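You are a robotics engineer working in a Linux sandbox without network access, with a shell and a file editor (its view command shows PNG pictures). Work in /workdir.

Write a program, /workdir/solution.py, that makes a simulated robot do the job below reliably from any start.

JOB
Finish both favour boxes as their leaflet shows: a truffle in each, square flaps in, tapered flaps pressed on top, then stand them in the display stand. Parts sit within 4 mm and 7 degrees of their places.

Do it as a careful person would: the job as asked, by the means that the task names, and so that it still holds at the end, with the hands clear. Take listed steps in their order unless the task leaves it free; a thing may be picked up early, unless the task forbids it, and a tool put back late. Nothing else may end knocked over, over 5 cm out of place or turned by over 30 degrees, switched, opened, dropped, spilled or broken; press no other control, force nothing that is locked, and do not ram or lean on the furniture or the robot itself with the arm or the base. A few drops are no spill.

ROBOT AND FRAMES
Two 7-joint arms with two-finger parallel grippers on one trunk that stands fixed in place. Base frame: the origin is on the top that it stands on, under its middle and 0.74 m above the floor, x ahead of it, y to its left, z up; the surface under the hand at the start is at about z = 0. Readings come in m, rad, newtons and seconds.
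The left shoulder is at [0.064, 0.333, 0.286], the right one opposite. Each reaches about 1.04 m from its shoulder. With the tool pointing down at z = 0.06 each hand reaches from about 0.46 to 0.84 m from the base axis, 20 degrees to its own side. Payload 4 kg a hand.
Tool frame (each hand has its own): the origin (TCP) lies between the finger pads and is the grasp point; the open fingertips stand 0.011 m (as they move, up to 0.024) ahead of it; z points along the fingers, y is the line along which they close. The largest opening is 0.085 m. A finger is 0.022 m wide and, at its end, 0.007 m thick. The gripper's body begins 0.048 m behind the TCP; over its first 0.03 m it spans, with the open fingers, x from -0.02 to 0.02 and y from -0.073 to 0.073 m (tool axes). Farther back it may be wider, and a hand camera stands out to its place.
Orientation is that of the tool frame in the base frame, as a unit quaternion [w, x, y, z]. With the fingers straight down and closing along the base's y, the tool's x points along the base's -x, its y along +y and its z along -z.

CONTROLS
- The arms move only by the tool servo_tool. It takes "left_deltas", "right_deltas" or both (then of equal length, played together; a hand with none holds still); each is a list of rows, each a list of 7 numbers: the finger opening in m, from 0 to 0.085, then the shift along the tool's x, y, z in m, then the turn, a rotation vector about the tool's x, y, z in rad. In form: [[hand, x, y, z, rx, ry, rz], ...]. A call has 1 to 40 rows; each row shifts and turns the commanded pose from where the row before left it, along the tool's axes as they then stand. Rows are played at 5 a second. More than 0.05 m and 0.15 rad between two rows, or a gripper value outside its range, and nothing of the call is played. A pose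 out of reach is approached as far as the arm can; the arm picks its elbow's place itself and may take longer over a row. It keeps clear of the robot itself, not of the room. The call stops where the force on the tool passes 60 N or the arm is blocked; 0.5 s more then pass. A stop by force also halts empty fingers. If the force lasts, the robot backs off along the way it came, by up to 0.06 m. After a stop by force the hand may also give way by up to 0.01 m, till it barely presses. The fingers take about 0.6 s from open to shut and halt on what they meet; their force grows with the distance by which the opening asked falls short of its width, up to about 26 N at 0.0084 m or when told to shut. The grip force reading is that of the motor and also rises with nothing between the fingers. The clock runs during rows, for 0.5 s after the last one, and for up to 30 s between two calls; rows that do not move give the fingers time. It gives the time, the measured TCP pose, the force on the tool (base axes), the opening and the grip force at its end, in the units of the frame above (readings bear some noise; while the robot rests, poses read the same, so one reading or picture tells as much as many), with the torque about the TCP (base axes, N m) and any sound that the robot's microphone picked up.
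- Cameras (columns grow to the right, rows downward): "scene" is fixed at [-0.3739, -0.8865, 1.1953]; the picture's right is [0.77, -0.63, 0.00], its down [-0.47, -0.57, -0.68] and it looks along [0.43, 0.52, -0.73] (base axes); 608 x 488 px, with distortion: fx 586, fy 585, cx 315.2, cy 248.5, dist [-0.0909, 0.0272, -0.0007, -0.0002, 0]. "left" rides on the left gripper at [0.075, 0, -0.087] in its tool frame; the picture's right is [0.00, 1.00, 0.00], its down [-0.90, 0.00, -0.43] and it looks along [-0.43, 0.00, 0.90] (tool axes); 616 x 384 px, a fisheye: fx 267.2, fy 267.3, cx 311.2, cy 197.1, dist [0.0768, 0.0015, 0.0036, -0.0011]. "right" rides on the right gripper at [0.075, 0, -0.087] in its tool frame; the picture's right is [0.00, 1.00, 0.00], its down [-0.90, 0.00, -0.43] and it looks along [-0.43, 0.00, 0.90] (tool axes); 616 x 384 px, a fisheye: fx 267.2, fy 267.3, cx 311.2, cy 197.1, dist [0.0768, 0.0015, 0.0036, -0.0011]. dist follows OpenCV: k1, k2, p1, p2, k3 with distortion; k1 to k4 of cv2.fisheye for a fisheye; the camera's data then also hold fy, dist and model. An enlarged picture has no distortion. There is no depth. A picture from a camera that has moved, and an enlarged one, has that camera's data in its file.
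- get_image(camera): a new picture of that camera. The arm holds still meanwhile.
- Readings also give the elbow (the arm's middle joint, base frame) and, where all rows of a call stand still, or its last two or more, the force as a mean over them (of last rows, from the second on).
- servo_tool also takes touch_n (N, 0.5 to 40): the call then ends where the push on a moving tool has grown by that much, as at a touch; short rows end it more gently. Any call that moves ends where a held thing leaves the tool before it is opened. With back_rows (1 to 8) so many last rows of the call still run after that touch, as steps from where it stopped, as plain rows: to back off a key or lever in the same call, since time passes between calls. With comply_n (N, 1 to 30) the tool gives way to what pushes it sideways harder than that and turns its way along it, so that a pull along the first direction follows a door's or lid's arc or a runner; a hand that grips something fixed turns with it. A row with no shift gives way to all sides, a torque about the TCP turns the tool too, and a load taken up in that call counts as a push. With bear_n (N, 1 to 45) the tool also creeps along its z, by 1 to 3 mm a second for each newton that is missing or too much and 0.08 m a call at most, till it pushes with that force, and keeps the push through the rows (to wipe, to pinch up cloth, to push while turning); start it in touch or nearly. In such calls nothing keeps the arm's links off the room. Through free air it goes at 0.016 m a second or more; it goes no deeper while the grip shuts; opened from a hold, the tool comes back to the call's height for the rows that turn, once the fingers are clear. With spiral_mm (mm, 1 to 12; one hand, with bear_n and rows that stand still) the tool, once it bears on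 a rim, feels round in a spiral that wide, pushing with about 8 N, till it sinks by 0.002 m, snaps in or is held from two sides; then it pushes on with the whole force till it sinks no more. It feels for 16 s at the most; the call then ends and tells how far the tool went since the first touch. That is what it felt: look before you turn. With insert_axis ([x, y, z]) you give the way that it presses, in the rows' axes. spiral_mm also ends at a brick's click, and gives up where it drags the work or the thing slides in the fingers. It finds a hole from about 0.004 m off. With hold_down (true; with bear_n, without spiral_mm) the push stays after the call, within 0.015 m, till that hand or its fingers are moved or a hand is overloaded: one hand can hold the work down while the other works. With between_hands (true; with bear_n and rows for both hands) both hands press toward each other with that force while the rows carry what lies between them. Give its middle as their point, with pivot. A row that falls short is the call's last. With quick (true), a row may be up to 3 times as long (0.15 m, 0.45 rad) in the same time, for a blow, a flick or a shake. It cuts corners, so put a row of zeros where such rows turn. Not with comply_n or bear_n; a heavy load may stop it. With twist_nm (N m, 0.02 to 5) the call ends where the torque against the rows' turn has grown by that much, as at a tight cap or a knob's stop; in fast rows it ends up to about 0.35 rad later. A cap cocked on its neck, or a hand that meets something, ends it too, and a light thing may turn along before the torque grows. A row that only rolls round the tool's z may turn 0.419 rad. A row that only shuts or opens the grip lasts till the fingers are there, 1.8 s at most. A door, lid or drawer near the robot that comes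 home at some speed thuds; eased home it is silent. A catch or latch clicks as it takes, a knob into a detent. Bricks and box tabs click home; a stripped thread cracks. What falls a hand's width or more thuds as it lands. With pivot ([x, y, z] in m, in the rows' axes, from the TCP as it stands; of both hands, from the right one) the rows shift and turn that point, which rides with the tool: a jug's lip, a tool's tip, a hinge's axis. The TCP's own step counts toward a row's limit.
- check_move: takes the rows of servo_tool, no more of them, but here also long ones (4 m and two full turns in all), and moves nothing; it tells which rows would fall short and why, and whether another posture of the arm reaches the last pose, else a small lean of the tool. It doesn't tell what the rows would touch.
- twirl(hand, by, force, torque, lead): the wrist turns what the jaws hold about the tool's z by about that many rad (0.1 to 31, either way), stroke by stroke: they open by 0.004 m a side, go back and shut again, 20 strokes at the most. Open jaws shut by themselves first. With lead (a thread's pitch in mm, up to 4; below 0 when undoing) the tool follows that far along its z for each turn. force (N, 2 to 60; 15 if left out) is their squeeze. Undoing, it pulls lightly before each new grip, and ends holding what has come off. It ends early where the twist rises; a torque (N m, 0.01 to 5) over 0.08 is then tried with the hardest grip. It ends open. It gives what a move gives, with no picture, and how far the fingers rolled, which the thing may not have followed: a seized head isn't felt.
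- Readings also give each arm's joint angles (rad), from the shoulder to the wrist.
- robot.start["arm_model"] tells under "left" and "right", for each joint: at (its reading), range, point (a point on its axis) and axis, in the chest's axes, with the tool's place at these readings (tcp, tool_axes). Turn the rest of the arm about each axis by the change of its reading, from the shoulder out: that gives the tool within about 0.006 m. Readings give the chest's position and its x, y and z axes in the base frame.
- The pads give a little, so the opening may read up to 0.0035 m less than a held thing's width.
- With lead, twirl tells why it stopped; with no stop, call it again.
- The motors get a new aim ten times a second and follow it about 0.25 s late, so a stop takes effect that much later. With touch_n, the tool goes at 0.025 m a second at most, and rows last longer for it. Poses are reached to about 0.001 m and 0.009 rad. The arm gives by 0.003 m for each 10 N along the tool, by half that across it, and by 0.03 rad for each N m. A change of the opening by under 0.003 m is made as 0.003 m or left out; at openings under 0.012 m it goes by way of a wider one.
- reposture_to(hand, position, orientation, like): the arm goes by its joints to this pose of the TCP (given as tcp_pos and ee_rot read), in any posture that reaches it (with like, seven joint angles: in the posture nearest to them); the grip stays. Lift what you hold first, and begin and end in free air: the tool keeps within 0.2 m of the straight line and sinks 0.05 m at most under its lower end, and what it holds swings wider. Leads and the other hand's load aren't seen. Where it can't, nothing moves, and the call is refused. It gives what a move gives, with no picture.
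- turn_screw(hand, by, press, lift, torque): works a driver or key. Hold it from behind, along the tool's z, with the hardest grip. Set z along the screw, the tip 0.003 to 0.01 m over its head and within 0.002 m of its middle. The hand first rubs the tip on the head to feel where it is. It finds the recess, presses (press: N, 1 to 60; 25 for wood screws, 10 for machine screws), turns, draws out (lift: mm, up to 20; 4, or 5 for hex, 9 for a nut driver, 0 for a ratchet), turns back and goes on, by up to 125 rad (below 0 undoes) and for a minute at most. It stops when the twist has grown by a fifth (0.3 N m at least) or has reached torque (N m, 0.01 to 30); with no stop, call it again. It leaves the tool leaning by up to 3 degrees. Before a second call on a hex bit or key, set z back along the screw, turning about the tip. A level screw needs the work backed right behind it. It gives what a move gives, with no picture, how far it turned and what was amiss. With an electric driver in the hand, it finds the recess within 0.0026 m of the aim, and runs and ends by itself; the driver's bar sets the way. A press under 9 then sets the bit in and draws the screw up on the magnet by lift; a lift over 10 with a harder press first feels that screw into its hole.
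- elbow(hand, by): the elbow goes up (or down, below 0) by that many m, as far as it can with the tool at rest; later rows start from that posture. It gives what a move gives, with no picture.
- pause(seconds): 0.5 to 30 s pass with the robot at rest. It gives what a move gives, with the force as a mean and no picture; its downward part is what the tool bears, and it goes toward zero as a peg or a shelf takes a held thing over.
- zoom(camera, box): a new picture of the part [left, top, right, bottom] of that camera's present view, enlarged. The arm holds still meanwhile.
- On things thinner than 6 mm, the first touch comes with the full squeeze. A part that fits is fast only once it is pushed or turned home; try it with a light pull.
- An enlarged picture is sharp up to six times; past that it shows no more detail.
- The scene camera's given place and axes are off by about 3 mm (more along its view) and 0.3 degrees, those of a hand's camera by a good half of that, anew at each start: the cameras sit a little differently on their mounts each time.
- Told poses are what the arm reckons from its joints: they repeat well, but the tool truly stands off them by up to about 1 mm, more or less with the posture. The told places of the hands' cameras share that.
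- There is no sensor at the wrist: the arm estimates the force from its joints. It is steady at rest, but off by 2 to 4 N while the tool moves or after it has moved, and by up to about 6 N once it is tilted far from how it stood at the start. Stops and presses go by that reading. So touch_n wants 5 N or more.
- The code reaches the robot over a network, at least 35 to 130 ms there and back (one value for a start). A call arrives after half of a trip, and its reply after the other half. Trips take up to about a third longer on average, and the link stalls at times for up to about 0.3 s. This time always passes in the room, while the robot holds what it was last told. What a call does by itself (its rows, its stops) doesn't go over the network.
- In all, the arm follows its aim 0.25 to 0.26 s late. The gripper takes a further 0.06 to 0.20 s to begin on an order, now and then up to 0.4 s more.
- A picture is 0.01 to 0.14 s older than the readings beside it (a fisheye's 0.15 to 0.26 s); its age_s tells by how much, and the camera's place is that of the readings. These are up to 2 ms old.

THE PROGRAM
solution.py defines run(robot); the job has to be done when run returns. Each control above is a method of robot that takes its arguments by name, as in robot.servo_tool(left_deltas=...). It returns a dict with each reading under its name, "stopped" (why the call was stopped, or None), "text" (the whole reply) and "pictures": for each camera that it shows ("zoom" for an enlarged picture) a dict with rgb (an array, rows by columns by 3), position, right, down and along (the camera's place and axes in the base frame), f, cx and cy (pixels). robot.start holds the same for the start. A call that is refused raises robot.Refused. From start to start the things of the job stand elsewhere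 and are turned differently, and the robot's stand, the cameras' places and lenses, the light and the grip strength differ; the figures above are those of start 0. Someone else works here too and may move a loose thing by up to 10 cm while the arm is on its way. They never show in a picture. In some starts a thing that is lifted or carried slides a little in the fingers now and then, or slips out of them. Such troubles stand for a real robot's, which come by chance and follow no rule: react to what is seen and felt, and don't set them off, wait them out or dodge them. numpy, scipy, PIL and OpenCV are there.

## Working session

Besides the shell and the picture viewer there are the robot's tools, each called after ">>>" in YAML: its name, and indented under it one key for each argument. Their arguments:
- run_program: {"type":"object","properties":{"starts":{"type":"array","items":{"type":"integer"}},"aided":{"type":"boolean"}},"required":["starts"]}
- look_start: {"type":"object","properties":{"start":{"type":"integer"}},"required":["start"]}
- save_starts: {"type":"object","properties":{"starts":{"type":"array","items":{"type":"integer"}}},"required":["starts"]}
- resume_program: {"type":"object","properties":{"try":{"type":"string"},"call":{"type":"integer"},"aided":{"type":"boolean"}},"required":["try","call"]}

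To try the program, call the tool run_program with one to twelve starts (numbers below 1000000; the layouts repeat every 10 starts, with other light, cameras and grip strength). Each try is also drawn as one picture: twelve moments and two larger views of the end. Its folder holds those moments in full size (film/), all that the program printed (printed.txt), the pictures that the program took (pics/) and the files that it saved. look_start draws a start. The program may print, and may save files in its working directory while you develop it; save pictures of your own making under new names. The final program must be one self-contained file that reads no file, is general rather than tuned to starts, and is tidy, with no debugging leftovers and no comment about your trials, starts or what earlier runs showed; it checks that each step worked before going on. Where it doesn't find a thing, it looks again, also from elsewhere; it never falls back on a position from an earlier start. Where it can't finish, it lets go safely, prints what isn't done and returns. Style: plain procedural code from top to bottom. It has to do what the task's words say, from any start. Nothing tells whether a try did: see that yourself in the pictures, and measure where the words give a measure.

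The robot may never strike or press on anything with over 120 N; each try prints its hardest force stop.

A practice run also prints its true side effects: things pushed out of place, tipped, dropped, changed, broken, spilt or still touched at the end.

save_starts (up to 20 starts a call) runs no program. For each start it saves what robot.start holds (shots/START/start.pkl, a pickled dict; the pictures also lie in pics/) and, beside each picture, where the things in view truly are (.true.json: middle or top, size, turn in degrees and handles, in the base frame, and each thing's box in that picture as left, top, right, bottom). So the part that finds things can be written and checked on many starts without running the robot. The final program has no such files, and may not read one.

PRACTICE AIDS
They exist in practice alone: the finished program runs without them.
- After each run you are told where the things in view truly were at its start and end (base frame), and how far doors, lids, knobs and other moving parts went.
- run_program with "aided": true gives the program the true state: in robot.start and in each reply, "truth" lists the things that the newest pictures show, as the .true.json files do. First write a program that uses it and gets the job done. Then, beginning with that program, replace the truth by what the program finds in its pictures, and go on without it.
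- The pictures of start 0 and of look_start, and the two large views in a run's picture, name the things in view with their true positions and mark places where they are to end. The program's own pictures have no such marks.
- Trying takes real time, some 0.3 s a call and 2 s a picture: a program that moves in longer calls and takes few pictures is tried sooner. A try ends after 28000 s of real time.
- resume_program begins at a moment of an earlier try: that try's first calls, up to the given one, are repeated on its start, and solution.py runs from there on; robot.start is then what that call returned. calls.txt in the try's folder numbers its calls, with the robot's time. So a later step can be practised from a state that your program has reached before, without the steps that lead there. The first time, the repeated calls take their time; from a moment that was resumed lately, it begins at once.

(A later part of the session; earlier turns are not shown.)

View /workdir/pics/m.png

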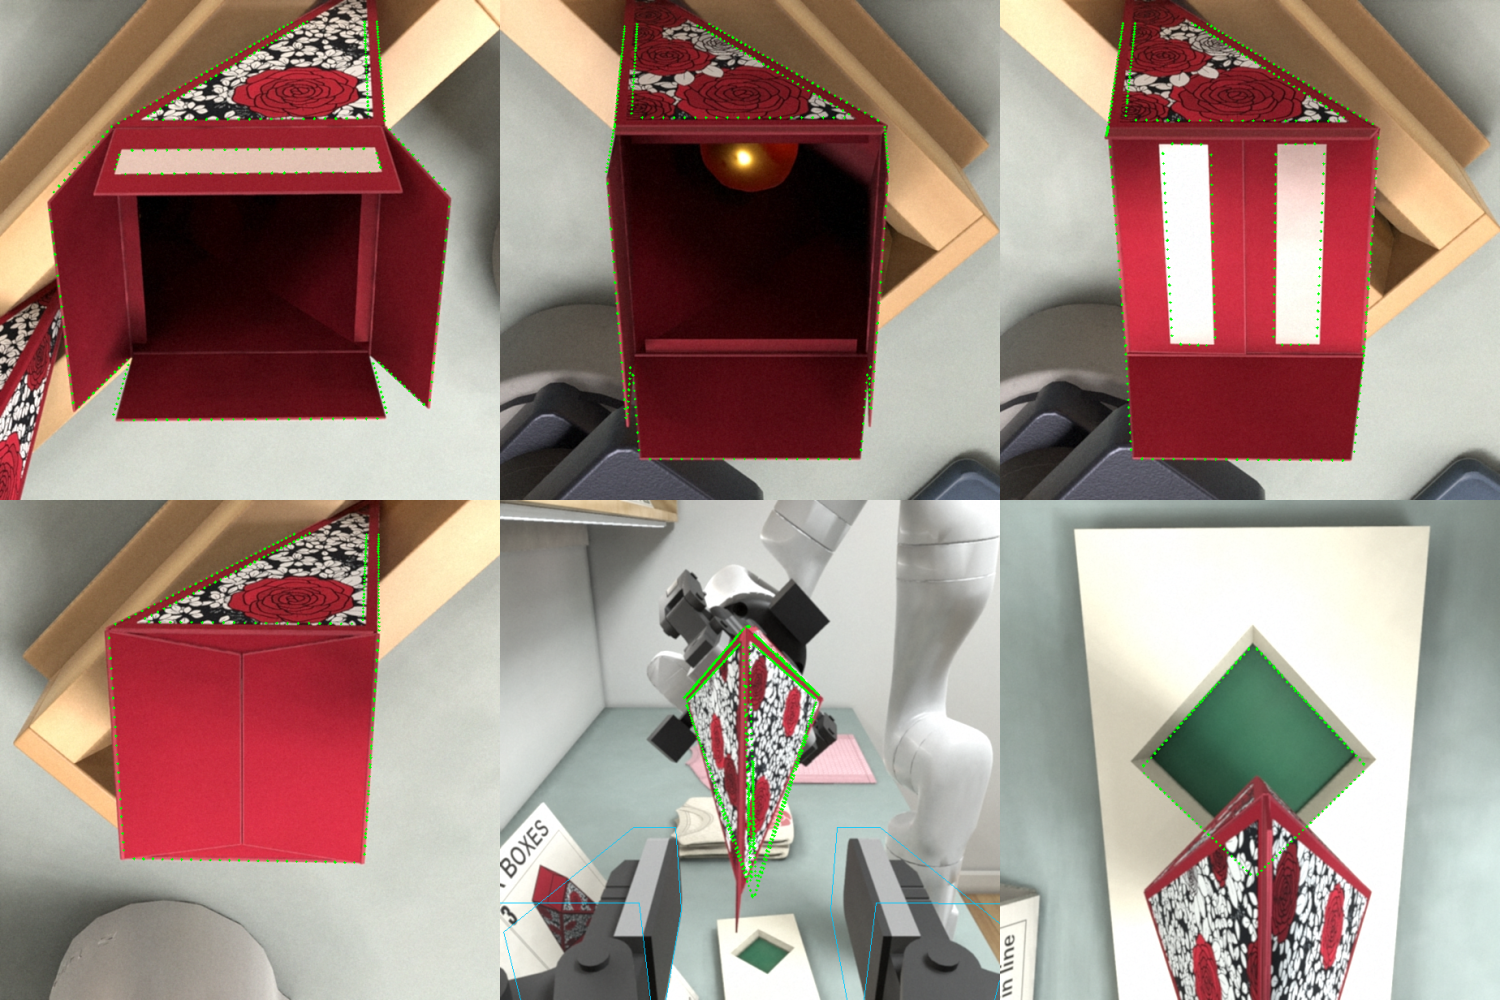

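```bash
cd /workdir && ls && cat p1.py
```

```text
a1.py
e1.py
e2.py
e3.py
e4.py
e5.py
e6.py
lg.sh
lib.py
mk.sh
mont.py
p1.py
pics
runs
shots
solution.py
start0
t1.py
t2.py
t3.py
t4.py
vt.py
"""Fill, close and display two favour boxes.

The left hand drops a truffle into each box. The right hand folds the flaps by
closing its fingers over them, lifts each box by its base and passes it to the
left hand, which takes it by the mouth and stands it in a well of the stand.
"""
import cv2
import numpy as np
from scipy import ndimage
from scipy.spatial.transform import Rotation

# Sizes of the things, in metres. A box's frame has its origin in the middle of
# the square base, x along the mouth and z from the base to the mouth.
SIDE, BODY, HEIGHT, MOUTH, BORDER = 0.050, 0.105, 0.123, 0.100, 0.003
FLAP, TAPER, GLUE_FROM, GLUE_TO, GLUE_LENGTH = 0.0248, 0.004, 0.010, 0.019, 0.044
CRADLE_TOP, BASE_IN_CRADLE = 0.058, 0.131
WELL, WELL_FLOOR, WELL_SPACING, STAND_TOP = 0.058, 0.011, 0.130, 0.021
TRAY_HALF, TRAY_FLOOR, TRAY_RIM = np.array([0.070, 0.040]), 0.004, 0.012
TRUFFLE_WIDTH, TRUFFLE_HEIGHT = 0.024, 0.022

# Flap angles (square, square, tapered, tapered) at each stage; 0 is upright.
FLAPS_OPEN = np.radians([5.5, 5.5, -15.5, -15.5])
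SQUARES_IN = np.radians([90, 90, -15.5, -15.5])

UP = np.array([0.0, 0.0, 1.0])


# ---------------------------------------------------------------- geometry

def unit(vector):
    return np.asarray(vector, float) / np.linalg.norm(vector)


def rotation(vector):
    return Rotation.from_rotvec(vector).as_matrix()


def turn_between(first, second):
    """The rotation vector from one orientation to another, in the first one's axes."""
    return Rotation.from_matrix(first.T @ second).as_rotvec()


def frame(z, x):
    """Axes with this z, and with x as near as possible to the given one."""
    z = unit(z)
    x = unit(x - z * np.dot(x, z))
    return np.column_stack([x, np.cross(z, x), z])


def level(degrees):
    return np.array([np.cos(np.radians(degrees)), np.sin(np.radians(degrees)), 0.0])


def heading(vector):
    return np.degrees(np.arctan2(vector[1], vector[0]))


def down(degrees):
    """Axes with z down and x (a hand's camera side) toward this heading."""
    return frame(-UP, level(degrees))


def nearest_turn(degrees, wanted, period):
    """The heading that equals `degrees` but for whole periods and lies nearest to `wanted`."""
    return wanted + (degrees - wanted + period / 2) % period - period / 2


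def at_height(point, z):
    return np.array([point[0], point[1], z])


def tip_length(opening):
    """How far the fingertips stand ahead of the TCP: they swing on links as they close."""
    return np.sqrt(0.0575 ** 2 - (opening / 2 - 0.0055) ** 2) - 0.033


# ---------------------------------------------------------------- pictures

def project(picture, points):
    points = np.asarray(points, float) - picture["position"]
    x, y, z = (points @ picture[axis] for axis in ("right", "down", "along"))
    if picture.get("model") == "fisheye":
        radius = np.hypot(x, y) + 1e-9
        angle = np.arctan2(radius, z)
        scale = angle * np.polyval([*picture["dist"][::-1], 1], angle ** 2) / radius
    else:
        scale = 1 / np.maximum(z, 1e-3)
    return np.stack([picture["cx"] + picture["f"] * x * scale,
                     picture["cy"] + picture.get("fy", picture["f"]) * y * scale], -1)


def on_plane(picture, pixels, z):
    """Where the rays through these pixels meet the level plane at height z."""
    focal = [picture["f"], picture.get("fy", picture["f"])]
    flat = (np.reshape(pixels, (-1, 2)) - [picture["cx"], picture["cy"]]) / focal
    if picture.get("model") == "fisheye":
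        flat = cv2.fisheye.undistortPoints(flat[:, None], np.eye(3), np.array(picture["dist"], float))[:, 0]
    rays = flat[:, :1] * picture["right"] + flat[:, 1:] * picture["down"] + picture["along"]
    return picture["position"] + rays * (z - picture["position"][2]) / np.minimum(rays[:, 2:], -1e-3)


def colour(picture, name):
    """How strongly each pixel has the named colour, whatever its brightness: 0 to about 1."""
    if name not in picture:
        r, g, b = cv2.split(cv2.GaussianBlur(picture["rgb"].astype(np.float32), (0, 0), 0.8))
        excess = {"red": (r - 2 * g + np.minimum(b, r)) / 0.45,
                  "green": np.minimum(g - r, 2.5 * (g - b)) / 0.22,
                  "gold": (np.minimum(g, r) - b) / 0.36,
                  "blue": (b - g) / 0.10}[name]
        picture[name] = np.clip(excess / (r + g + b + 20), 0, 1)
    return picture[name]


def read(image, pixels):
    """The image's values at these pixels; 0 outside of it."""
    return ndimage.map_coordinates(image, [pixels[..., 1], pixels[..., 0]], order=1, output=np.float32)


# ---------------------------------------------------------------- shapes
# A shape is a list of layers, painted in order; a layer is a list of polygons
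# (corners, 1 if it has the thing's colour else 0), seen only from the side on
# which their corners run anticlockwise.

def facing(corners, outward):
    corners = np.array(corners, float)
    normal = np.cross(corners[1] - corners[0], corners[2] - corners[0])
    return corners if normal @ outward > 0 else corners[::-1]


def inset(triangle, margin):
    lengths = np.linalg.norm(np.roll(triangle, 1, 0) - np.roll(triangle, 2, 0), axis=1)
    centre = lengths @ triangle / lengths.sum()
    radius = np.linalg.norm(np.cross(triangle[1] - triangle[0], triangle[2] - triangle[0])) / lengths.sum()
    return centre + (triangle - centre) * (1 - margin / radius)


def both_sides(corners):
    return [(np.array(corners), 1), (np.array(corners)[::-1], 1)]


def flap_axes(index):
    """Outward from the base's middle to this flap's hinge, and along the hinge."""
    outward = level((-45, 135, 45, -135)[index])
    return outward, np.cross(UP, outward)


def flap_polygon(index, angle, spans):
    """A polygon on a flap, from two spans: (distance from the hinge, length)."""
    outward, hinge = flap_axes(index)
    along = -np.sin(angle) * outward - np.cos(angle) * UP
    (near, near_length), (far, far_length) = spans
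    corners = [outward * SIDE / 2 + along * distance + hinge * length / 2 for distance, length in
               ((near, near_length), (near, -near_length), (far, -far_length), (far, far_length))]
    return facing(corners, np.cos(angle) * outward - np.sin(angle) * UP)


def glue_strip(index, angle):
    return flap_polygon(index, angle, [(GLUE_FROM, GLUE_LENGTH), (GLUE_TO, GLUE_LENGTH)])


def box_shape(flaps=()):
    """Red card with patterned panels; without flap angles, a closed box."""
    corner, end = SIDE / np.sqrt(2), MOUTH / 2
    body = both_sides([[end, 0, BODY], [-end, 0, BODY], [-end, 0, HEIGHT], [end, 0, HEIGHT]])
    body.append((facing([level(angle) * corner for angle in (0, 90, 180, 270)], -UP), 1))
    for y in (-1, 1):
        panels = [[[x * corner, 0, 0], [0, y * corner, 0], [x * end, 0, BODY]] for x in (-1, 1)]
        for panel in panels + [[[0, y * corner, 0], [end, 0, BODY], [-end, 0, BODY]]]:
            panel = facing(panel, [0, y, 0])
            body += [(panel, 1), (inset(panel, BORDER), 0)]
    layers = [body]
    for index, angle in enumerate(flaps):
        square = index < 2
        card = flap_polygon(index, angle, [(0, SIDE), (FLAP, SIDE if square else SIDE - 2 * TAPER)])
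        layers.append(both_sides(card) + ([(glue_strip(index, angle), 0)] if square else []))
    return layers


def stand_shape(_=()):
    """The two green well floors, and the stand's top in four pieces round each."""
    floors, top = [], []
    for x in (-WELL_SPACING / 2, WELL_SPACING / 2):
        spokes = np.array([level(angle) for angle in (0, 90, 180, 270)]) * WELL / np.sqrt(2)
        floors.append((spokes + [x, 0, WELL_FLOOR], 1))
        for one, other in zip(spokes, np.roll(spokes, 1, 0)):
            top.append((facing([one, other, 1.5 * other, 1.5 * one], UP) + [x, 0, STAND_TOP], 0))
    return [floors + top]


def outline(corners):
    """Points about 2 mm apart round a polygon, and the way the edge runs at each."""
    points, ways = [], []
    for start, end in zip(corners, np.roll(corners, -1, 0)):
        count = int(np.linalg.norm(end - start) / 0.00203) + 1
        points.append(np.linspace(start, end, count, endpoint=False))
        ways.append(np.tile(unit(end - start), (count, 1)))
    return np.vstack(points), np.vstack(ways)


def finger_hulls(picture):
    """The pixels that the fingers of the camera's own hand cover, as convex hulls."""
    position, axes, opening = picture["hand"]
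    tip = tip_length(opening)
    for side in (-1, 1):
        for sections in ([(0.012, 0.009, tip + 0.001), (0.015, 0.022, tip - 0.04)],
                         [(0.021, 0.035, tip - 0.04), (0.021, 0.05, -0.05)]):
            corners = [[x * half, side * (opening / 2 + y), z] for half, thick, z in sections
                       for x in (-1, 1) for y in (-0.001, thick)]
            pixels = project(picture, position + np.array(corners) @ axes.T)
            yield cv2.convexHull(np.clip(pixels, -5000, 5000).astype(np.int32))


def expected_edges(picture, layers, pose, lowest):
    """Which outline points lie on a colour edge in this picture, and the way into the colour there."""
    position, axes = pose
    eye = (picture["position"] - position) @ axes
    label = np.zeros(picture["rgb"].shape[:2], np.uint8)
    order = layers[:1] + sorted(layers[1:], key=lambda layer: -np.linalg.norm(layer[0][0].mean(0) - eye))
    for corners, value in (polygon for layer in order for polygon in layer):
        if np.cross(corners[1] - corners[0], corners[2] - corners[0]) @ (eye - corners[0]) > 0:
            pixels = project(picture, position + outline(corners)[0] @ axes.T)
            cv2.fillPoly(label, [np.round(np.clip(pixels, -5000, 5000) * 8).astype(np.int32)], value, shift=3)
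    label = label.astype(np.float32) + 1
    for hull in finger_hulls(picture):
        cv2.fillConvexPoly(label, hull, 0)
    points, ways = (np.vstack(part) for part in zip(*(outline(c) for layer in layers for c, _ in layer)))
    points = position + points @ axes.T
    pixels = project(picture, points)
    tangent = project(picture, points + 0.001 * ways @ axes.T) - pixels
    tangent /= np.linalg.norm(tangent, axis=1, keepdims=True) + 1e-9
    normal = tangent[:, ::-1] * [1, -1]
    sides = np.array([[read(label, pixels + across * normal + along * tangent) for along in (-3, 3)]
                      for across in (-1.6, 1.6)])
    step = (sides[1] - sides[0]).mean(0)
    chosen = np.flatnonzero((np.abs(step) > 0.75) & (sides.min((0, 1)) > 0.99) & (points[:, 2] > lowest))
    return chosen, points[chosen], normal[chosen] * np.sign(step[chosen])[:, None]


def pixel_size(picture, points):
    return np.linalg.norm(points - picture["position"], axis=-1) / picture["f"]


def find_edges(picture, name, points, inward, reach):
    """How many pixels inward of each point the colour sets in; nan where it doesn't within reach."""
    size = pixel_size(picture, points)[:, None]
    span = max(3, int(1.5 * reach / size.mean()))
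    steps = np.arange(-span - 2, span + 3)
    profile = read(colour(picture, name), project(picture, points)[:, None] + steps[:, None] * inward[:, None])
    width = max(1.0, 0.0003 / size.mean())
    slope = ndimage.gaussian_filter1d(profile, width, axis=1, order=1, mode="nearest") * width * 2.5
    peaks = (slope >= np.roll(slope, 1, 1)) & (slope >= np.roll(slope, -1, 1)) & (slope > 0.2)
    rating = (peaks * slope * np.exp(-0.5 * (steps / span * 1.5) ** 2))[:, 2:-2]
    best, rows = rating.argmax(1) + 2, np.arange(len(points))
    before, top, after = (slope[rows, best + k] for k in (-1, 0, 1))
    return np.where(rating.max(1) > 0, steps[best] + (after - before) / (4 * top - 2 * before - 2 * after + 1e-6), np.nan)


def best_shift(picture, name, layers, pose, shifts, lowest=-1):
    """Of these shifts of the pose, the one that puts the shape's edges best onto the colour's."""
    _, points, inward = expected_edges(picture, layers, pose, lowest)
    if len(points) < 10:
        return shifts[0], 0.0
    gap = max(1.0, 0.0015 / pixel_size(picture, points).mean())
    image = cv2.GaussianBlur(colour(picture, name), (0, 0), 0.7 * gap)
    pixels = project(picture, points[None, ::2] + shifts[:, None])
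    scores = (read(image, pixels + gap * inward[::2]) - read(image, pixels - gap * inward[::2])).mean(1)
    return shifts[scores.argmax()], scores.max()


def grid(reach, step):
    line = np.arange(-reach, reach + step / 2, step)
    return np.array([[x, y, 0] for x in line for y in line])


def fit(pictures, name, shape, pose, spread, flaps=(), camera_spread=0.0, lowest=-1, reach=0.004):
    """Fit a shape to the colour edges in the pictures.

    `spread` tells how far the pose may be off, along and about its own axes. The
    flap angles are fitted too, and with `camera_spread` the camera's place on its
    hand. Gives the pose, the share of edges that match, the angles and that offset.
    """
    spread = np.r_[spread, [camera_spread] * 3, [0.1] * len(flaps)]
    free = np.flatnonzero(spread)
    change = np.zeros(len(spread))

    def posed(change):
        return pose[0] + pose[1] @ change[:3], pose[1] @ rotation(change[3:6])

    def all_points(change):
        layers = shape(flaps + change[9:] if len(flaps) else ())
        return np.vstack([outline(corners)[0] for layer in layers for corners, _ in layer])

    match = 0.0
    for now in reach * np.array([1, 0.7, 0.5, 0.35, 0.25, 0.25]):
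        local = all_points(change)
        trials = [change] + [change + 1e-4 * np.eye(len(change))[k] for k in free]
        locals_ = [local if np.array_equal(trial[9:], change[9:]) else all_points(trial) for trial in trials]
        slopes, misses = [], []
        for picture in pictures:
            mount = picture["hand"][1]
            position, axes = posed(change)
            layers = shape(flaps + change[9:] if len(flaps) else ())
            chosen, points, inward = expected_edges(picture, layers, (position - mount @ change[6:9], axes), lowest)
            if len(chosen) < 10:
                continue
            size = pixel_size(picture, points)
            places = np.array([(project(picture, posed(trial)[0] - mount @ trial[6:9]
                                        + points_[chosen] @ posed(trial)[1].T) * inward).sum(1) * size
                               for trial, points_ in zip(trials, locals_)])
            slopes.append((places[1:] - places[0]).T / 1e-4)
            misses.append(find_edges(picture, name, points, inward, max(now, 0.001)) * size)
        if not misses:
            return posed(change), 0.0, flaps, change[6:9]
        slopes, misses = np.vstack(slopes), np.concatenate(misses)
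        found = np.isfinite(misses)
        slopes, misses, step = slopes[found], misses[found], np.zeros(len(free))
        for _ in range(4):
            weights = 1 / (1 + ((misses - slopes @ step) / (0.4 * now)) ** 2) ** 2 / (0.0006 + 0.3 * now) ** 2
            step = np.linalg.solve((slopes.T * weights) @ slopes + np.diag(spread[free] ** -2),
                                   (slopes.T * weights) @ misses - change[free] / spread[free] ** 2)
        change[free] += step
        match = (np.abs(misses - slopes @ step) < 0.0007).sum() / len(found)
    return posed(change), match, flaps + change[9:] if len(flaps) else (), change[6:9]
```

```bash
cd /workdir && cat lib.py && cat a1.py && cat vt.py && cat t4.py && cat mk.sh lg.sh
```

```text
import numpy as np, cv2, time
from scipy.spatial.transform import Rotation as Rot
np.set_printoptions(precision=4,suppress=True,linewidth=200)
S={}
import builtins
def print(*a,**k):
    with open('log.txt','a') as f: builtins.print(*a,file=f)
def rv(v): return Rot.from_rotvec(np.asarray(v,float)).as_matrix()
def q2R(q): return Rot.from_quat([q[1],q[2],q[3],q[0]]).as_matrix()
def R2q(R):
    x,y,z,w=Rot.from_matrix(R).as_quat(); return [float(w),float(x),float(y),float(z)]
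def unit(v):
    v=np.asarray(v,float); return v/np.linalg.norm(v)
def frame(z,x):
    z=unit(z); x=np.asarray(x,float); x=unit(x-z*(x@z)); return np.column_stack([x,np.cross(z,x),z])
def down(az):
    "tool down, camera side toward azimuth az (deg)"
    a=np.radians(az); return frame([0,0,-1],[np.cos(a),np.sin(a),0])
def setup(robot):
    S['robot']=robot; S['r']=robot.start
    S['grip']={h:min(0.085,robot.start[h+'_gripper_width']) for h in('left','right')}
    if 'arm_model' in robot.start: S['model']=robot.start['arm_model']
    S['chest']=np.array(robot.start['chest position'])
    S['cmd']={h:pose(h) for h in('left','right')}
def pose(h):
    r=S['r']; return np.array(r[h+'_tcp_pos']),q2R(r[h+'_ee_rot'])
def joints(h): return np.array(S['r'][h+'_joint angles'])
def fk(h,q):
    m=S['model'][h]; R=np.eye(3); t=S['chest'].copy(); P=[];A=[]
    for i in range(7):
        p=np.array(m['point'][i]); a=unit(m['axis'][i])
        P.append(R@p+t); A.append(R@a)
        Ri=rv(a*(q[i]-m['at'][i])); t=t+R@(p-Ri@p); R=R@Ri
    return R@np.array(m['tcp'])+t, R@np.array(m['tool_axes']).T, np.array(P),np.array(A)
def ik(h,p,R,q0,it=100):
    q=np.array(q0,float); rg=np.array(S['model'][h]['range']); lo=rg[:,0]+0.03; hi=rg[:,1]-0.03
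    for k in range(it):
        t,Rt,P,A=fk(h,q)
        e=np.r_[p-t,0.3*Rot.from_matrix(R@Rt.T).as_rotvec()]
        if np.linalg.norm(e)<3e-4: return q,True
        J=np.vstack([np.cross(A,t-P).T,0.3*A.T])
        free=np.ones(7,bool)
        for _ in range(3):
            Jf=J*free
            dq=Jf.T@np.linalg.solve(Jf@Jf.T+1e-4*np.eye(6),e)
            bad=((q<=lo+1e-6)&(dq<0))|((q>=hi-1e-6)&(dq>0))
            if not bad.any(): break
            free&=~bad
        dq*=min(1,0.3/np.abs(dq).max())
        q=np.clip(q+dq,lo,hi)
    return q,False
def rows_to(p0,R0,p1,R1,g,step=0.04,turn=0.12,g0=None):
    w=Rot.from_matrix(R0.T@R1).as_rotvec()
    n=max(1,int(np.ceil(max(np.linalg.norm(p1-p0)/step,np.linalg.norm(w)/turn))))
    out=[]
    for i in range(n):
        Ri=R0@rv(w*i/n)
        gi=g if g0 is None else g0+(g-g0)*(i+1)/n
        out.append([float(gi)]+[float(v) for v in Ri.T@(p1-p0)/n]+[float(v) for v in w/n])
    return out
def servo(h,rows,**kw):
    for i in range(0,len(rows),40):
        r=S['robot'].servo_tool(**{h+'_deltas':rows[i:i+40]},**kw); S['r']=r
        S['grip'][h]=rows[min(i+39,len(rows)-1)][0]
        p,R=S['cmd'][h]
        for row in rows[i:i+40]: p=p+R@np.array(row[1:4]); R=R@rv(row[4:])
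        S['cmd'][h]=(p,R)
        if r['stopped']: print('  STOP',h,r['stopped']); S['cmd'][h]=pose(h); break
    return r
def move(h,p=None,R=None,g=None,step=0.04,turn=0.12,ramp=False,**kw):
    p0,R0=S['cmd'][h]; p=p0 if p is None else np.array(p,float); R=R0 if R is None else R
    g0=S['grip'][h]
    g=g0 if g is None else g
    r=servo(h,rows_to(p0,R0,p,R,g,step,turn,g0 if ramp else None),**kw)
    p1,R1=pose(h)
    print(f"{r['t']:.1f} {h[0]} {p1} e{((p1-p)*1000).round(1)} {np.linalg.norm(Rot.from_matrix(R1@R.T).as_rotvec()):.3f} F{r[h+'_ft_force']} w {r[h+'_gripper_width']} gf {r[h+'_grasp_force']}",joints(h).round(1) if S.get('q') else '',*extra(r))
    return r
def grip(h,g,n=1):
    r=servo(h,[[g,0,0,0,0,0,0]]*n); print(f"{r['t']:.1f} {h} grip {g} w {r[h+'_gripper_width']} gf {r[h+'_grasp_force']} F {r[h+'_ft_force']}"); return r
def repost(h,p,R,like=None):
    kw={} if like is None else {'like':[float(v) for v in like]}
    r=S['robot'].reposture_to(hand=h,position=[float(v) for v in p],orientation=R2q(R),**kw); S['r']=r; S['cmd'][h]=pose(h)
    print(f"{r['t']:.1f} {h} repost {pose(h)[0]} q {joints(h).round(2)} stop {r['stopped']}"); return r
def pic(c):
    r=S['robot'].get_image(camera=c); S['truth']=r.get('truth'); return r['pictures'][c]
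def zoom(c,box):
    r=S['robot'].zoom(camera=c,box=[int(v) for v in box]); S['truth']=r.get('truth'); return r['pictures']['zoom']
def project(c,P):
    P=np.atleast_2d(P)-np.array(c['position'])
    x=P@np.array(c['right']);y=P@np.array(c['down']);z=P@np.array(c['along'])
    m=c.get('model'); k=c.get('dist')
    if m=='fisheye':
        r=np.hypot(x,y)+1e-12; t=np.arctan2(r,z); t2=t*t
        s=t*(1+t2*(k[0]+t2*(k[1]+t2*(k[2]+t2*k[3]))))/r; u=x*s;v=y*s
    else:
        u=x/z;v=y/z
        if m:
            r2=u*u+v*v; s=1+r2*(k[0]+r2*(k[1]+r2*k[4]))
            u,v=u*s+2*k[2]*u*v+k[3]*(r2+2*u*u), v*s+k[2]*(r2+2*v*v)+2*k[3]*u*v
    return np.column_stack([c['cx']+c['f']*u,c['cy']+c.get('fy',c['f'])*v])
def rays(c,uv):
    uv=np.atleast_2d(np.asarray(uv,float)); m=c.get('model')
    K=np.array([[c['f'],0,c['cx']],[0,c.get('fy',c['f']),c['cy']],[0,0,1.]])
    if m=='fisheye': n=cv2.fisheye.undistortPoints(uv[:,None],K,np.array(c['dist'],float))[:,0]
    elif m: n=cv2.undistortPoints(uv[:,None],K,np.array(c['dist'],float))[:,0]
    else: n=(uv-K[:2,2])/np.diag(K)[:2]
    d=n[:,:1]*np.array(c['right'])+n[:,1:]*np.array(c['down'])+np.array(c['along'])
    return d/np.linalg.norm(d,axis=1,keepdims=True)
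def onplane(c,uv,z):
    d=rays(c,uv); o=np.array(c['position']); return o+d*((z-o[2])/d[:,2])[:,None]
def zoom_at(c,cam,P,half):
    u,v=project(cam,P)[0]; return zoom(c,[max(0,u-half),max(0,v-half*0.8),u+half,v+half*0.8])
def things(name,truth=None):
    t=truth if truth is not None else S['truth']
    if isinstance(t,dict): t=t['things']
    return [x for x in t if x['name']==name]
def flaps():
    t=S['truth']
    if isinstance(t,dict): t=t['things']
    print('   flaps',{x['name'].replace('favour box ','').replace(' flap',''):x['now'] for x in sorted(t,key=lambda x:x['name']) if 'flap' in x['name']},[(x['centre'],x['yaw'],x['tilt']) for x in t if x['name']=='favour box'])
def tip(w): return 0.011+np.sqrt(0.0575**2-(w/2-0.0055)**2)-0.044
def boxtop(which):
    t=S['truth']
    P=np.array([x['pivot'] for x in t if 'flap' in x['name'] and x['name'].startswith(which)])
    a=[x['axis'] for x in t if x['name']==which+' favour box front square flap'][0]
    return P.mean(0),np.degrees(np.arctan2(a[1],a[0]))
def fl(which,r=None):
    t=(r or S['r'])['truth']
    print('     ',[x['now'] for x in sorted(t,key=lambda x:x['name'][::-1]) if 'flap' in x['name'] and x['name'].startswith(which)],np.mean([x['pivot'] for x in t if 'flap' in x['name'] and x['name'].startswith(which)],0),(r or S['r']).get('sound',''))
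def szoom(P,half=45):
    return zoom_at('scene',S['robot'].start['pictures']['scene'] if 'scene' not in S else S['scene'],P,half)
def extra(r):
    return [l for l in r['text'].split('\n') if not l.startswith(('t:','left_','right_','chest','right joints','left joints'))]
def boxes():
    print('    boxes',[(x['centre'],x['yaw'],x['tilt']) for x in S['r']['truth'] if x['name']=='favour box'])
import pickle
DATA=[]
K={}
def upd(r):
    t=r.get('truth') or []
    groups={}
    for x in t: groups.setdefault(x['name'],[]).append(x)
    for n,g in groups.items():
        if 'shirt' in n: continue
        old=K.setdefault(n,[])
        want=2 if n in('favour box','wrapped truffle') else 1
        used=set()
        for x in sorted(g,key=lambda x:min([np.linalg.norm(np.subtract(x['centre'],o['centre'])) for o in old] or [0])):
            d=[np.linalg.norm(np.subtract(x['centre'],o['centre'])) if i not in used else 9 for i,o in enumerate(old)]
            if len(old)<want and (not d or min(d)>0.02): old.append(x); used.add(len(old)-1); continue
            i=int(np.argmin(d)); used.add(i)
            if d[i]>0.006 and 'flap' not in n and n!=S.get('carry') and not (n=='wrapped truffle' and x['centre'][2]>0.02): print('   MOVED',n,old[i]['centre'],old[i]['yaw'],'->',x['centre'],x['yaw'],x['tilt'])
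            old[i]=x
_servo=servo
def servo(h,rows,**kw):
    r=_servo(h,rows,**kw); upd(r); return r
def snap(tag,h,P=None,half=60):
    r=S['robot'].get_image(camera=h); upd(r); c=r['pictures'][h]
    d=dict(tag=tag,hand=h,cam=c,pose={a:pose(a) for a in('left','right')},w=dict(S['grip']))
    if P is not None:
        u,v=project(c,P)[0]
        z=S['robot'].zoom(camera=h,box=[int(max(0,u-half)),int(max(0,v-half)),int(min(616,u+half)),int(min(384,v+half))]); d['zoom']=z['pictures']['zoom']
    d['truth']=r['truth']; d['K']={k:list(v) for k,v in K.items()}
    DATA.append(d); return d
def top(which):
    P=np.array([v[0]['pivot'] for k,v in K.items() if k.startswith(which) and 'flap' in k]); assert len(P)==4
    a=K[which+' favour box front square flap'][0]['axis']
    return P.mean(0),np.degrees(np.arctan2(a[1],a[0]))
def angles(which): print('     flaps',[K[f'{which} favour box {a} {b} flap'][0]['now'] for b in('square','tapered') for a in('front','back')],top(which)[0])
def reach(h,wps):
    p,R=S['cmd'][h]; rows=[]
    for p1,R1 in wps: rows+=rows_to(p,R,np.array(p1),R1,0.04,0.1,0.3); p,R=np.array(p1),R1
    r=S['robot'].check_move(**{h+'_deltas':rows})
    ok='every row is in reach' in r['text']
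    if not ok: print('   check',r['text'][:200])
    return ok
def truffle_grasps(t,tray,other):
    out=[]; w=0.036
    F=np.array([[x,s*(w/2+y),0] for x in(-0.011,-0.005,0,0.005,0.011) for s in(-1,1) for y in(-0.006,0,0.004,0.008)])
    hand=np.array([[0,0.045,-0.06,0.022],[0,-0.045,-0.06,0.022],[0,0,-0.11,0.042],[0,0,-0.17,0.046],[0,0,-0.24,0.046],[0,0,-0.31,0.05],[0.075,0,-0.095,0.026],[0.058,0.025,-0.15,0.025],[0.058,-0.025,-0.15,0.025]])
    for az in range(-180,46,15):
        for tilt in(0,-15,15,-25,25,-35,35):
            R=down(az)@rv([0,np.radians(tilt),0])
            for depth in (0.008,0.006,0.004,0.002):
                tp=t+R[:,2]*depth
                Q=tp+F@R.T
                floor=np.zeros(len(Q))
                if tray:
                    a=np.radians(tray['yaw']); L=(Q[:,:2]-tray['centre'][:2])@np.array([[np.cos(a),-np.sin(a)],[np.sin(a),np.cos(a)]])
                    e=np.maximum(np.abs(L[:,0])-0.07,np.abs(L[:,1])-0.04)
                    floor=np.where(e>0.003,0,np.where(e>-0.007,0.012,0.004))
                if (Q[:,2]-floor).min()<0.0009: continue
                p=tp-R[:,2]*tip(0.024)
                Hs=p+hand[:,:3]@R.T
                cl=(np.hypot(Hs[:,0]-0.06,Hs[:,1]+0.33)-hand[:,3]-np.where(Hs[:,2]>0.2,0.075,0.05)).min()
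                if other is not None and np.linalg.norm(Q[:,:2]-other[:2],axis=1).min()<0.017: continue
                out.append((min(depth,0.006)*1000-abs(tilt)/12-abs(az+90)/100+min(cl-0.025,0)*300,az,tilt,depth,cl,p,R)); break
    return sorted(out,key=lambda x:-x[0])
def job():
    X=rv([np.pi/2,0,0])
    move('right',[0.30,-0.62,0.36],down(-135))
    move('left',pose('left')[0]*[1,1,0]+[-0.03,0,0.36],down(180))
    move('left',[0.28,-0.03,0.36],down(-90))
    move('left',[0.22,-0.03,0.36],down(0))
    snap('over','left')
    for which in('first','second'):
      for attempt in range(4):
        T=[np.array(x['centre']) for x in K['wrapped truffle'] if x['centre'][2]<0.03 and x['centre'][1]<-0.05]
        t=max(T,key=lambda t:t[1])
        move('left',[t[0]+0.02,max(t[1],-0.15)+0.02,0.19],down(-90),g=0.036)
        snap('tray','left',t,90)
        T=sorted([np.array(x['centre']) for x in K['wrapped truffle'] if x['centre'][2]<0.03 and x['centre'][1]<-0.05],key=lambda a:np.linalg.norm(a-t))
        t=T[0]
        for sc,az,tilt,depth,cl,p,R in truffle_grasps(t,K.get('truffle tray',[None])[0],T[1] if len(T)>1 else None)[:12]:
            print('  cand',round(sc,1),az,tilt,depth,round(cl,3))
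            if reach('left',[(p-R[:,2]*0.05,R),(p,R)]): break
        move('left',p-R[:,2]*0.05,R); snap('truffle','left',t,60)
        if min(np.linalg.norm(x['centre']-t) for x in K['wrapped truffle'])>0.004: continue
        move('left',p-R[:,2]*0.01,R,step=0.02)
        move('left',p,R,step=0.005)
        S['carry']='wrapped truffle'
        grip('left',0.020,2)
        move('left',p-R[:,2]*0.06,R,step=0.02)
        c,a=top(which)
        move('left',[0.13,-0.1,0.21],down(-90)); r=move('left',[c[0]+0.01,c[1]-0.02,0.21],down(a-90))
        snap('carry','left',c,80)
        if r['left_grasp_force']<2: print('LOST truffle'); move('left',[0.22,-0.03,0.36],down(0)); snap('over','left'); continue
        c,a=top(which)
        R=rv(np.radians(10 if which=='first' else 0)*np.array([1,0.3,0]))@down(a-90)
        move('left',c+[0,0,0.05]-R[:,2]*0.016,R)
        move('left',c+[0,0,0.02]-R[:,2]*0.016,R,step=0.01)
        grip('left',0.031,3); angles(which)
        move('left',c+[0,0,0.06]-R[:,2]*0.016,R); print([x['centre'] for x in K['wrapped truffle']])
        move('left',[c[0]-0.04,c[1]+0.03,0.21] if which=='second' else [c[0]-0.0,c[1]+0.0,0.21],down(-45))
        snap('inside','left',c,70); S['carry']=None
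        move('left',[0.14,0.05,0.22],down(-90))
        break
    move('left',[0.30,0.1,0.38],down(-90)); move('left',[0.32,0.42,0.38],down(-90))
    move('right',[0.30,-0.3,0.36],down(-90)); move('right',[0.2,-0.05,0.3],down(-45))
    def go(c,R,w,z,**k):
        return move('right',[c[0],c[1],z+tip(w)],R,g=w,ramp=True,step=0.002 if z<0.14 else 0.02,**k)
    c,a=top('second'); go(c,down(a-90),0.085,0.185); snap('open','right',c,75)
    for which in('second','first'):
        for k in range(3):
            c,a=top(which); go(c,down(a),0.085,0.185); snap('open','right',c,75)
            if np.linalg.norm(top(which)[0]-c)<0.003: break
        c,a=top(which); R=down(a)
        go(c,R,0.064,0.17); go(c,R,0.064,0.141); go(c,R,0.064,0.1355); go(c,R,0.036,0.1355); go(c,R,0.036,0.129); angles(which)
        go(c,R,0.036,0.141); go(c,R,0.085,0.185); angles(which); snap('square','right',c,75)
    for which in('first','second'):
        for k in range(3):
            c,a=top(which); go(c,down(a-90),0.085,0.185); snap('square2','right',c,75)
            if np.linalg.norm(top(which)[0]-c)<0.003: break
        c,a=top(which); R=down(a-90)
        go(c,R,0.08,0.141); go(c,R,0.08,0.137); go(c,R,0.04,0.137); go(c,R,0.016,0.137); go(c,R,0.016,0.129); angles(which)
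        go(c,R,0.016,0.141); go(c,R,0.085,0.185); angles(which); snap('shut','right',c,75)
    for n,which in enumerate(('second','first')):
        for k in range(3):
            c,a=top(which); go(c,down(a-90),0.085,0.185); snap('shut2','right',c,75)
            if np.linalg.norm(top(which)[0]-c)<0.003: break
        c,a=top(which); R=down(a-90); c[2]=0
        move('right',c+[0,0,0.128],R,g=0.07,step=0.015); grip('right',0.048,2); S['carry']='favour box'
        move('right',c+[0,0,0.16],R,step=0.01); move('right',c+[0,0,0.28],R)
        snap('held','right')
        R=down(-45); H=np.array([0.27,0.02,0.44])
        move('right',[0.27,-0.05,0.36],R); move('right',H-[0,0.05,0],X@R); boxes()
        move('left',H+[0,0.13,0],X.T@down(-90),g=0.04)
        snap('offered','left',H+[0,0.03,0],110); snap('held2','right')
        b=max(K['favour box'],key=lambda x:x['centre'][2])
        if b['centre'][2]<0.3: print('LOST box',K['favour box']); snap('lost','scene'); return
        tp=np.array(b['centre'])+[0,0.0615,0]
        move('left',tp+[0,0.008,0],X.T@down(-90),g=0.03,step=0.02); grip('left',0.0,3); grip('right',0.08,2); boxes()
        p,R=S['cmd']['right']; move('right',p-[0,0.06,0],R); snap('given','right',p,70)
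        move('right',[0.28,-0.45,0.4],down(-45)); move('right',[0.22,-0.65,0.35],down(-90))
        move('left',[0.25,0.08,0.34],down(-90)); boxes(); snap('stand','left')
        for k in range(3):
            st=K['display stand'][0]; yaw=(st['yaw']+180)%180-180; u=np.array([np.cos(np.radians(yaw)),np.sin(np.radians(yaw)),0])
            w=np.array(st['centre'])*[1,1,0]+u*(0.065 if n==0 else -0.065); R=down(yaw)
            move('left',w+[0,0,0.2]-u*0.03,R); snap('well','left',w+[0,0,0.04],80)
            if K['display stand'][0]['centre']==st['centre']: break
        move('left',w+[0,0,0.17],R); boxes(); snap('well2','left',w+[0,0,0.04],70)
        b=max(K['favour box'],key=lambda x:x['centre'][2])
        if np.linalg.norm(np.array(b['centre'])-w-[0,0,0.1])>0.02: print('LOST box',K['favour box']); snap('lost','scene'); return
        move('left',w+[0,0,0.142],R,step=0.005); boxes()
        grip('left',0.03,2); move('left',w+[0,0,0.19],R); boxes(); S['carry']=None
        snap('placed','left',w+[0,0,0.04],70)
        move('left',[0.25,0.05,0.3],down(-90)); move('left',[0.30,0.15,0.38],down(-90)); move('left',[0.32,0.42,0.38],down(-90))
        if n==0: move('right',[0.30,-0.3,0.36],down(-90)); move('right',[0.2,-0.05,0.3],down(-45))
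def run(robot):
    setup(robot); upd(robot.start); S['q']=1
    try: job()
    finally: pickle.dump(DATA,open('data.pkl','wb'))
import pickle,glob,time,numpy as np,cv2
import p1
from p1 import *
np.set_printoptions(precision=1,suppress=True,linewidth=200)
def P(d,z=True):
    p=dict(d['zoom' if z else 'cam']); h=d['hand']; p['hand']=(*d['pose'][h],d['w'][h]); return p
def draw(pic,layers,pose,lowest=-1,size=500):
    im=np.ascontiguousarray(pic['rgb'][:,:,::-1]).copy()
    _,pts,inw=expected_edges(pic,layers,pose,lowest)
    for u,v in project(pic,pts): cv2.circle(im,(int(u*8),int(v*8)),10,(0,255,0),-1,shift=3)
    for h in finger_hulls(pic): cv2.polylines(im,[h],True,(255,200,0))
    return cv2.resize(im,(size*im.shape[1]//im.shape[0],size),interpolation=cv2.INTER_AREA)
def sheet(ims,cols,f='pics/m.png'):
    h=max(i.shape[0] for i in ims); w=max(i.shape[1] for i in ims); W=np.zeros((h*((len(ims)+cols-1)//cols),w*cols,3),np.uint8)
    for k,i in enumerate(ims): W[h*(k//cols):h*(k//cols)+i.shape[0],w*(k%cols):w*(k%cols)+i.shape[1]]=i
    cv2.imwrite(f,W)
def truetop(d):
    out=[]
    for which in('first','second'):
        K=d['K']; Q=np.array([v[0]['pivot'] for k,v in K.items() if k.startswith(which) and 'flap' in k]); a=K[which+' favour box front square flap'][0]['axis']
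        out.append((Q.mean(0),heading(a)-135))
    p=d['pose'][d['hand']][0]
    return min(out,key=lambda o:np.linalg.norm(o[0]-p))
FILES=[f for f in sorted(glob.glob('runs/0[01][09]_start*/data.pkl')) if f[14] not in '02']
def load(f): return pickle.load(open(f,'rb'))
from vt import *
D=load(FILES[2]); ims=[]
for tag,fl,k in(('open',FLAPS_OPEN,0),('open',FLAPS_OPEN,1),('square',SQUARES_IN,0),('shut',(),0)):
    d=[d for d in D if d['tag']==tag][k]; c,y=truetop(d); t=time.time()
    pose,m,f,_=fit([P(d)],'red',box_shape,(c,down(y)),[.01,.01,.003,.03,.003,.1],fl,lowest=0.07)
    print(tag,(pose[0]-c)*1000,heading(pose[1][:,0])-y,m,np.degrees(f),time.time()-t)
    ims.append(draw(P(d),box_shape(f),pose,0.07))
d=[d for d in D if d['tag']=='offered'][0]; p,R=d['pose']['right']
pose,m,f,_=fit([P(d)],'red',box_shape,(p-R[:,2]*0.003,R@rotation([0,0,np.pi/4])),[.005]*3+[.05]*3); print(m,(pose[0]-p)@R*1000); ims.append(draw(P(d),box_shape(),pose))
d=[d for d in D if d['tag']=='well'][0]; st=d['K']['display stand'][0]; c=at_height(st['centre'],0)
pose,m,f,_=fit([P(d)],'green',stand_shape,(c,frame(UP,level(st['yaw']))),[.01,.01,0,0,0,.1]); print(m,(pose[0]-c)*1000); ims.append(draw(P(d),stand_shape(),pose))
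sheet(ims,3)
#!/bin/bash
cat lib.py "$1" > solution.py
#!/bin/bash
cut -c1-220 runs/$1*/log.txt | sed 's/  */ /g'
```

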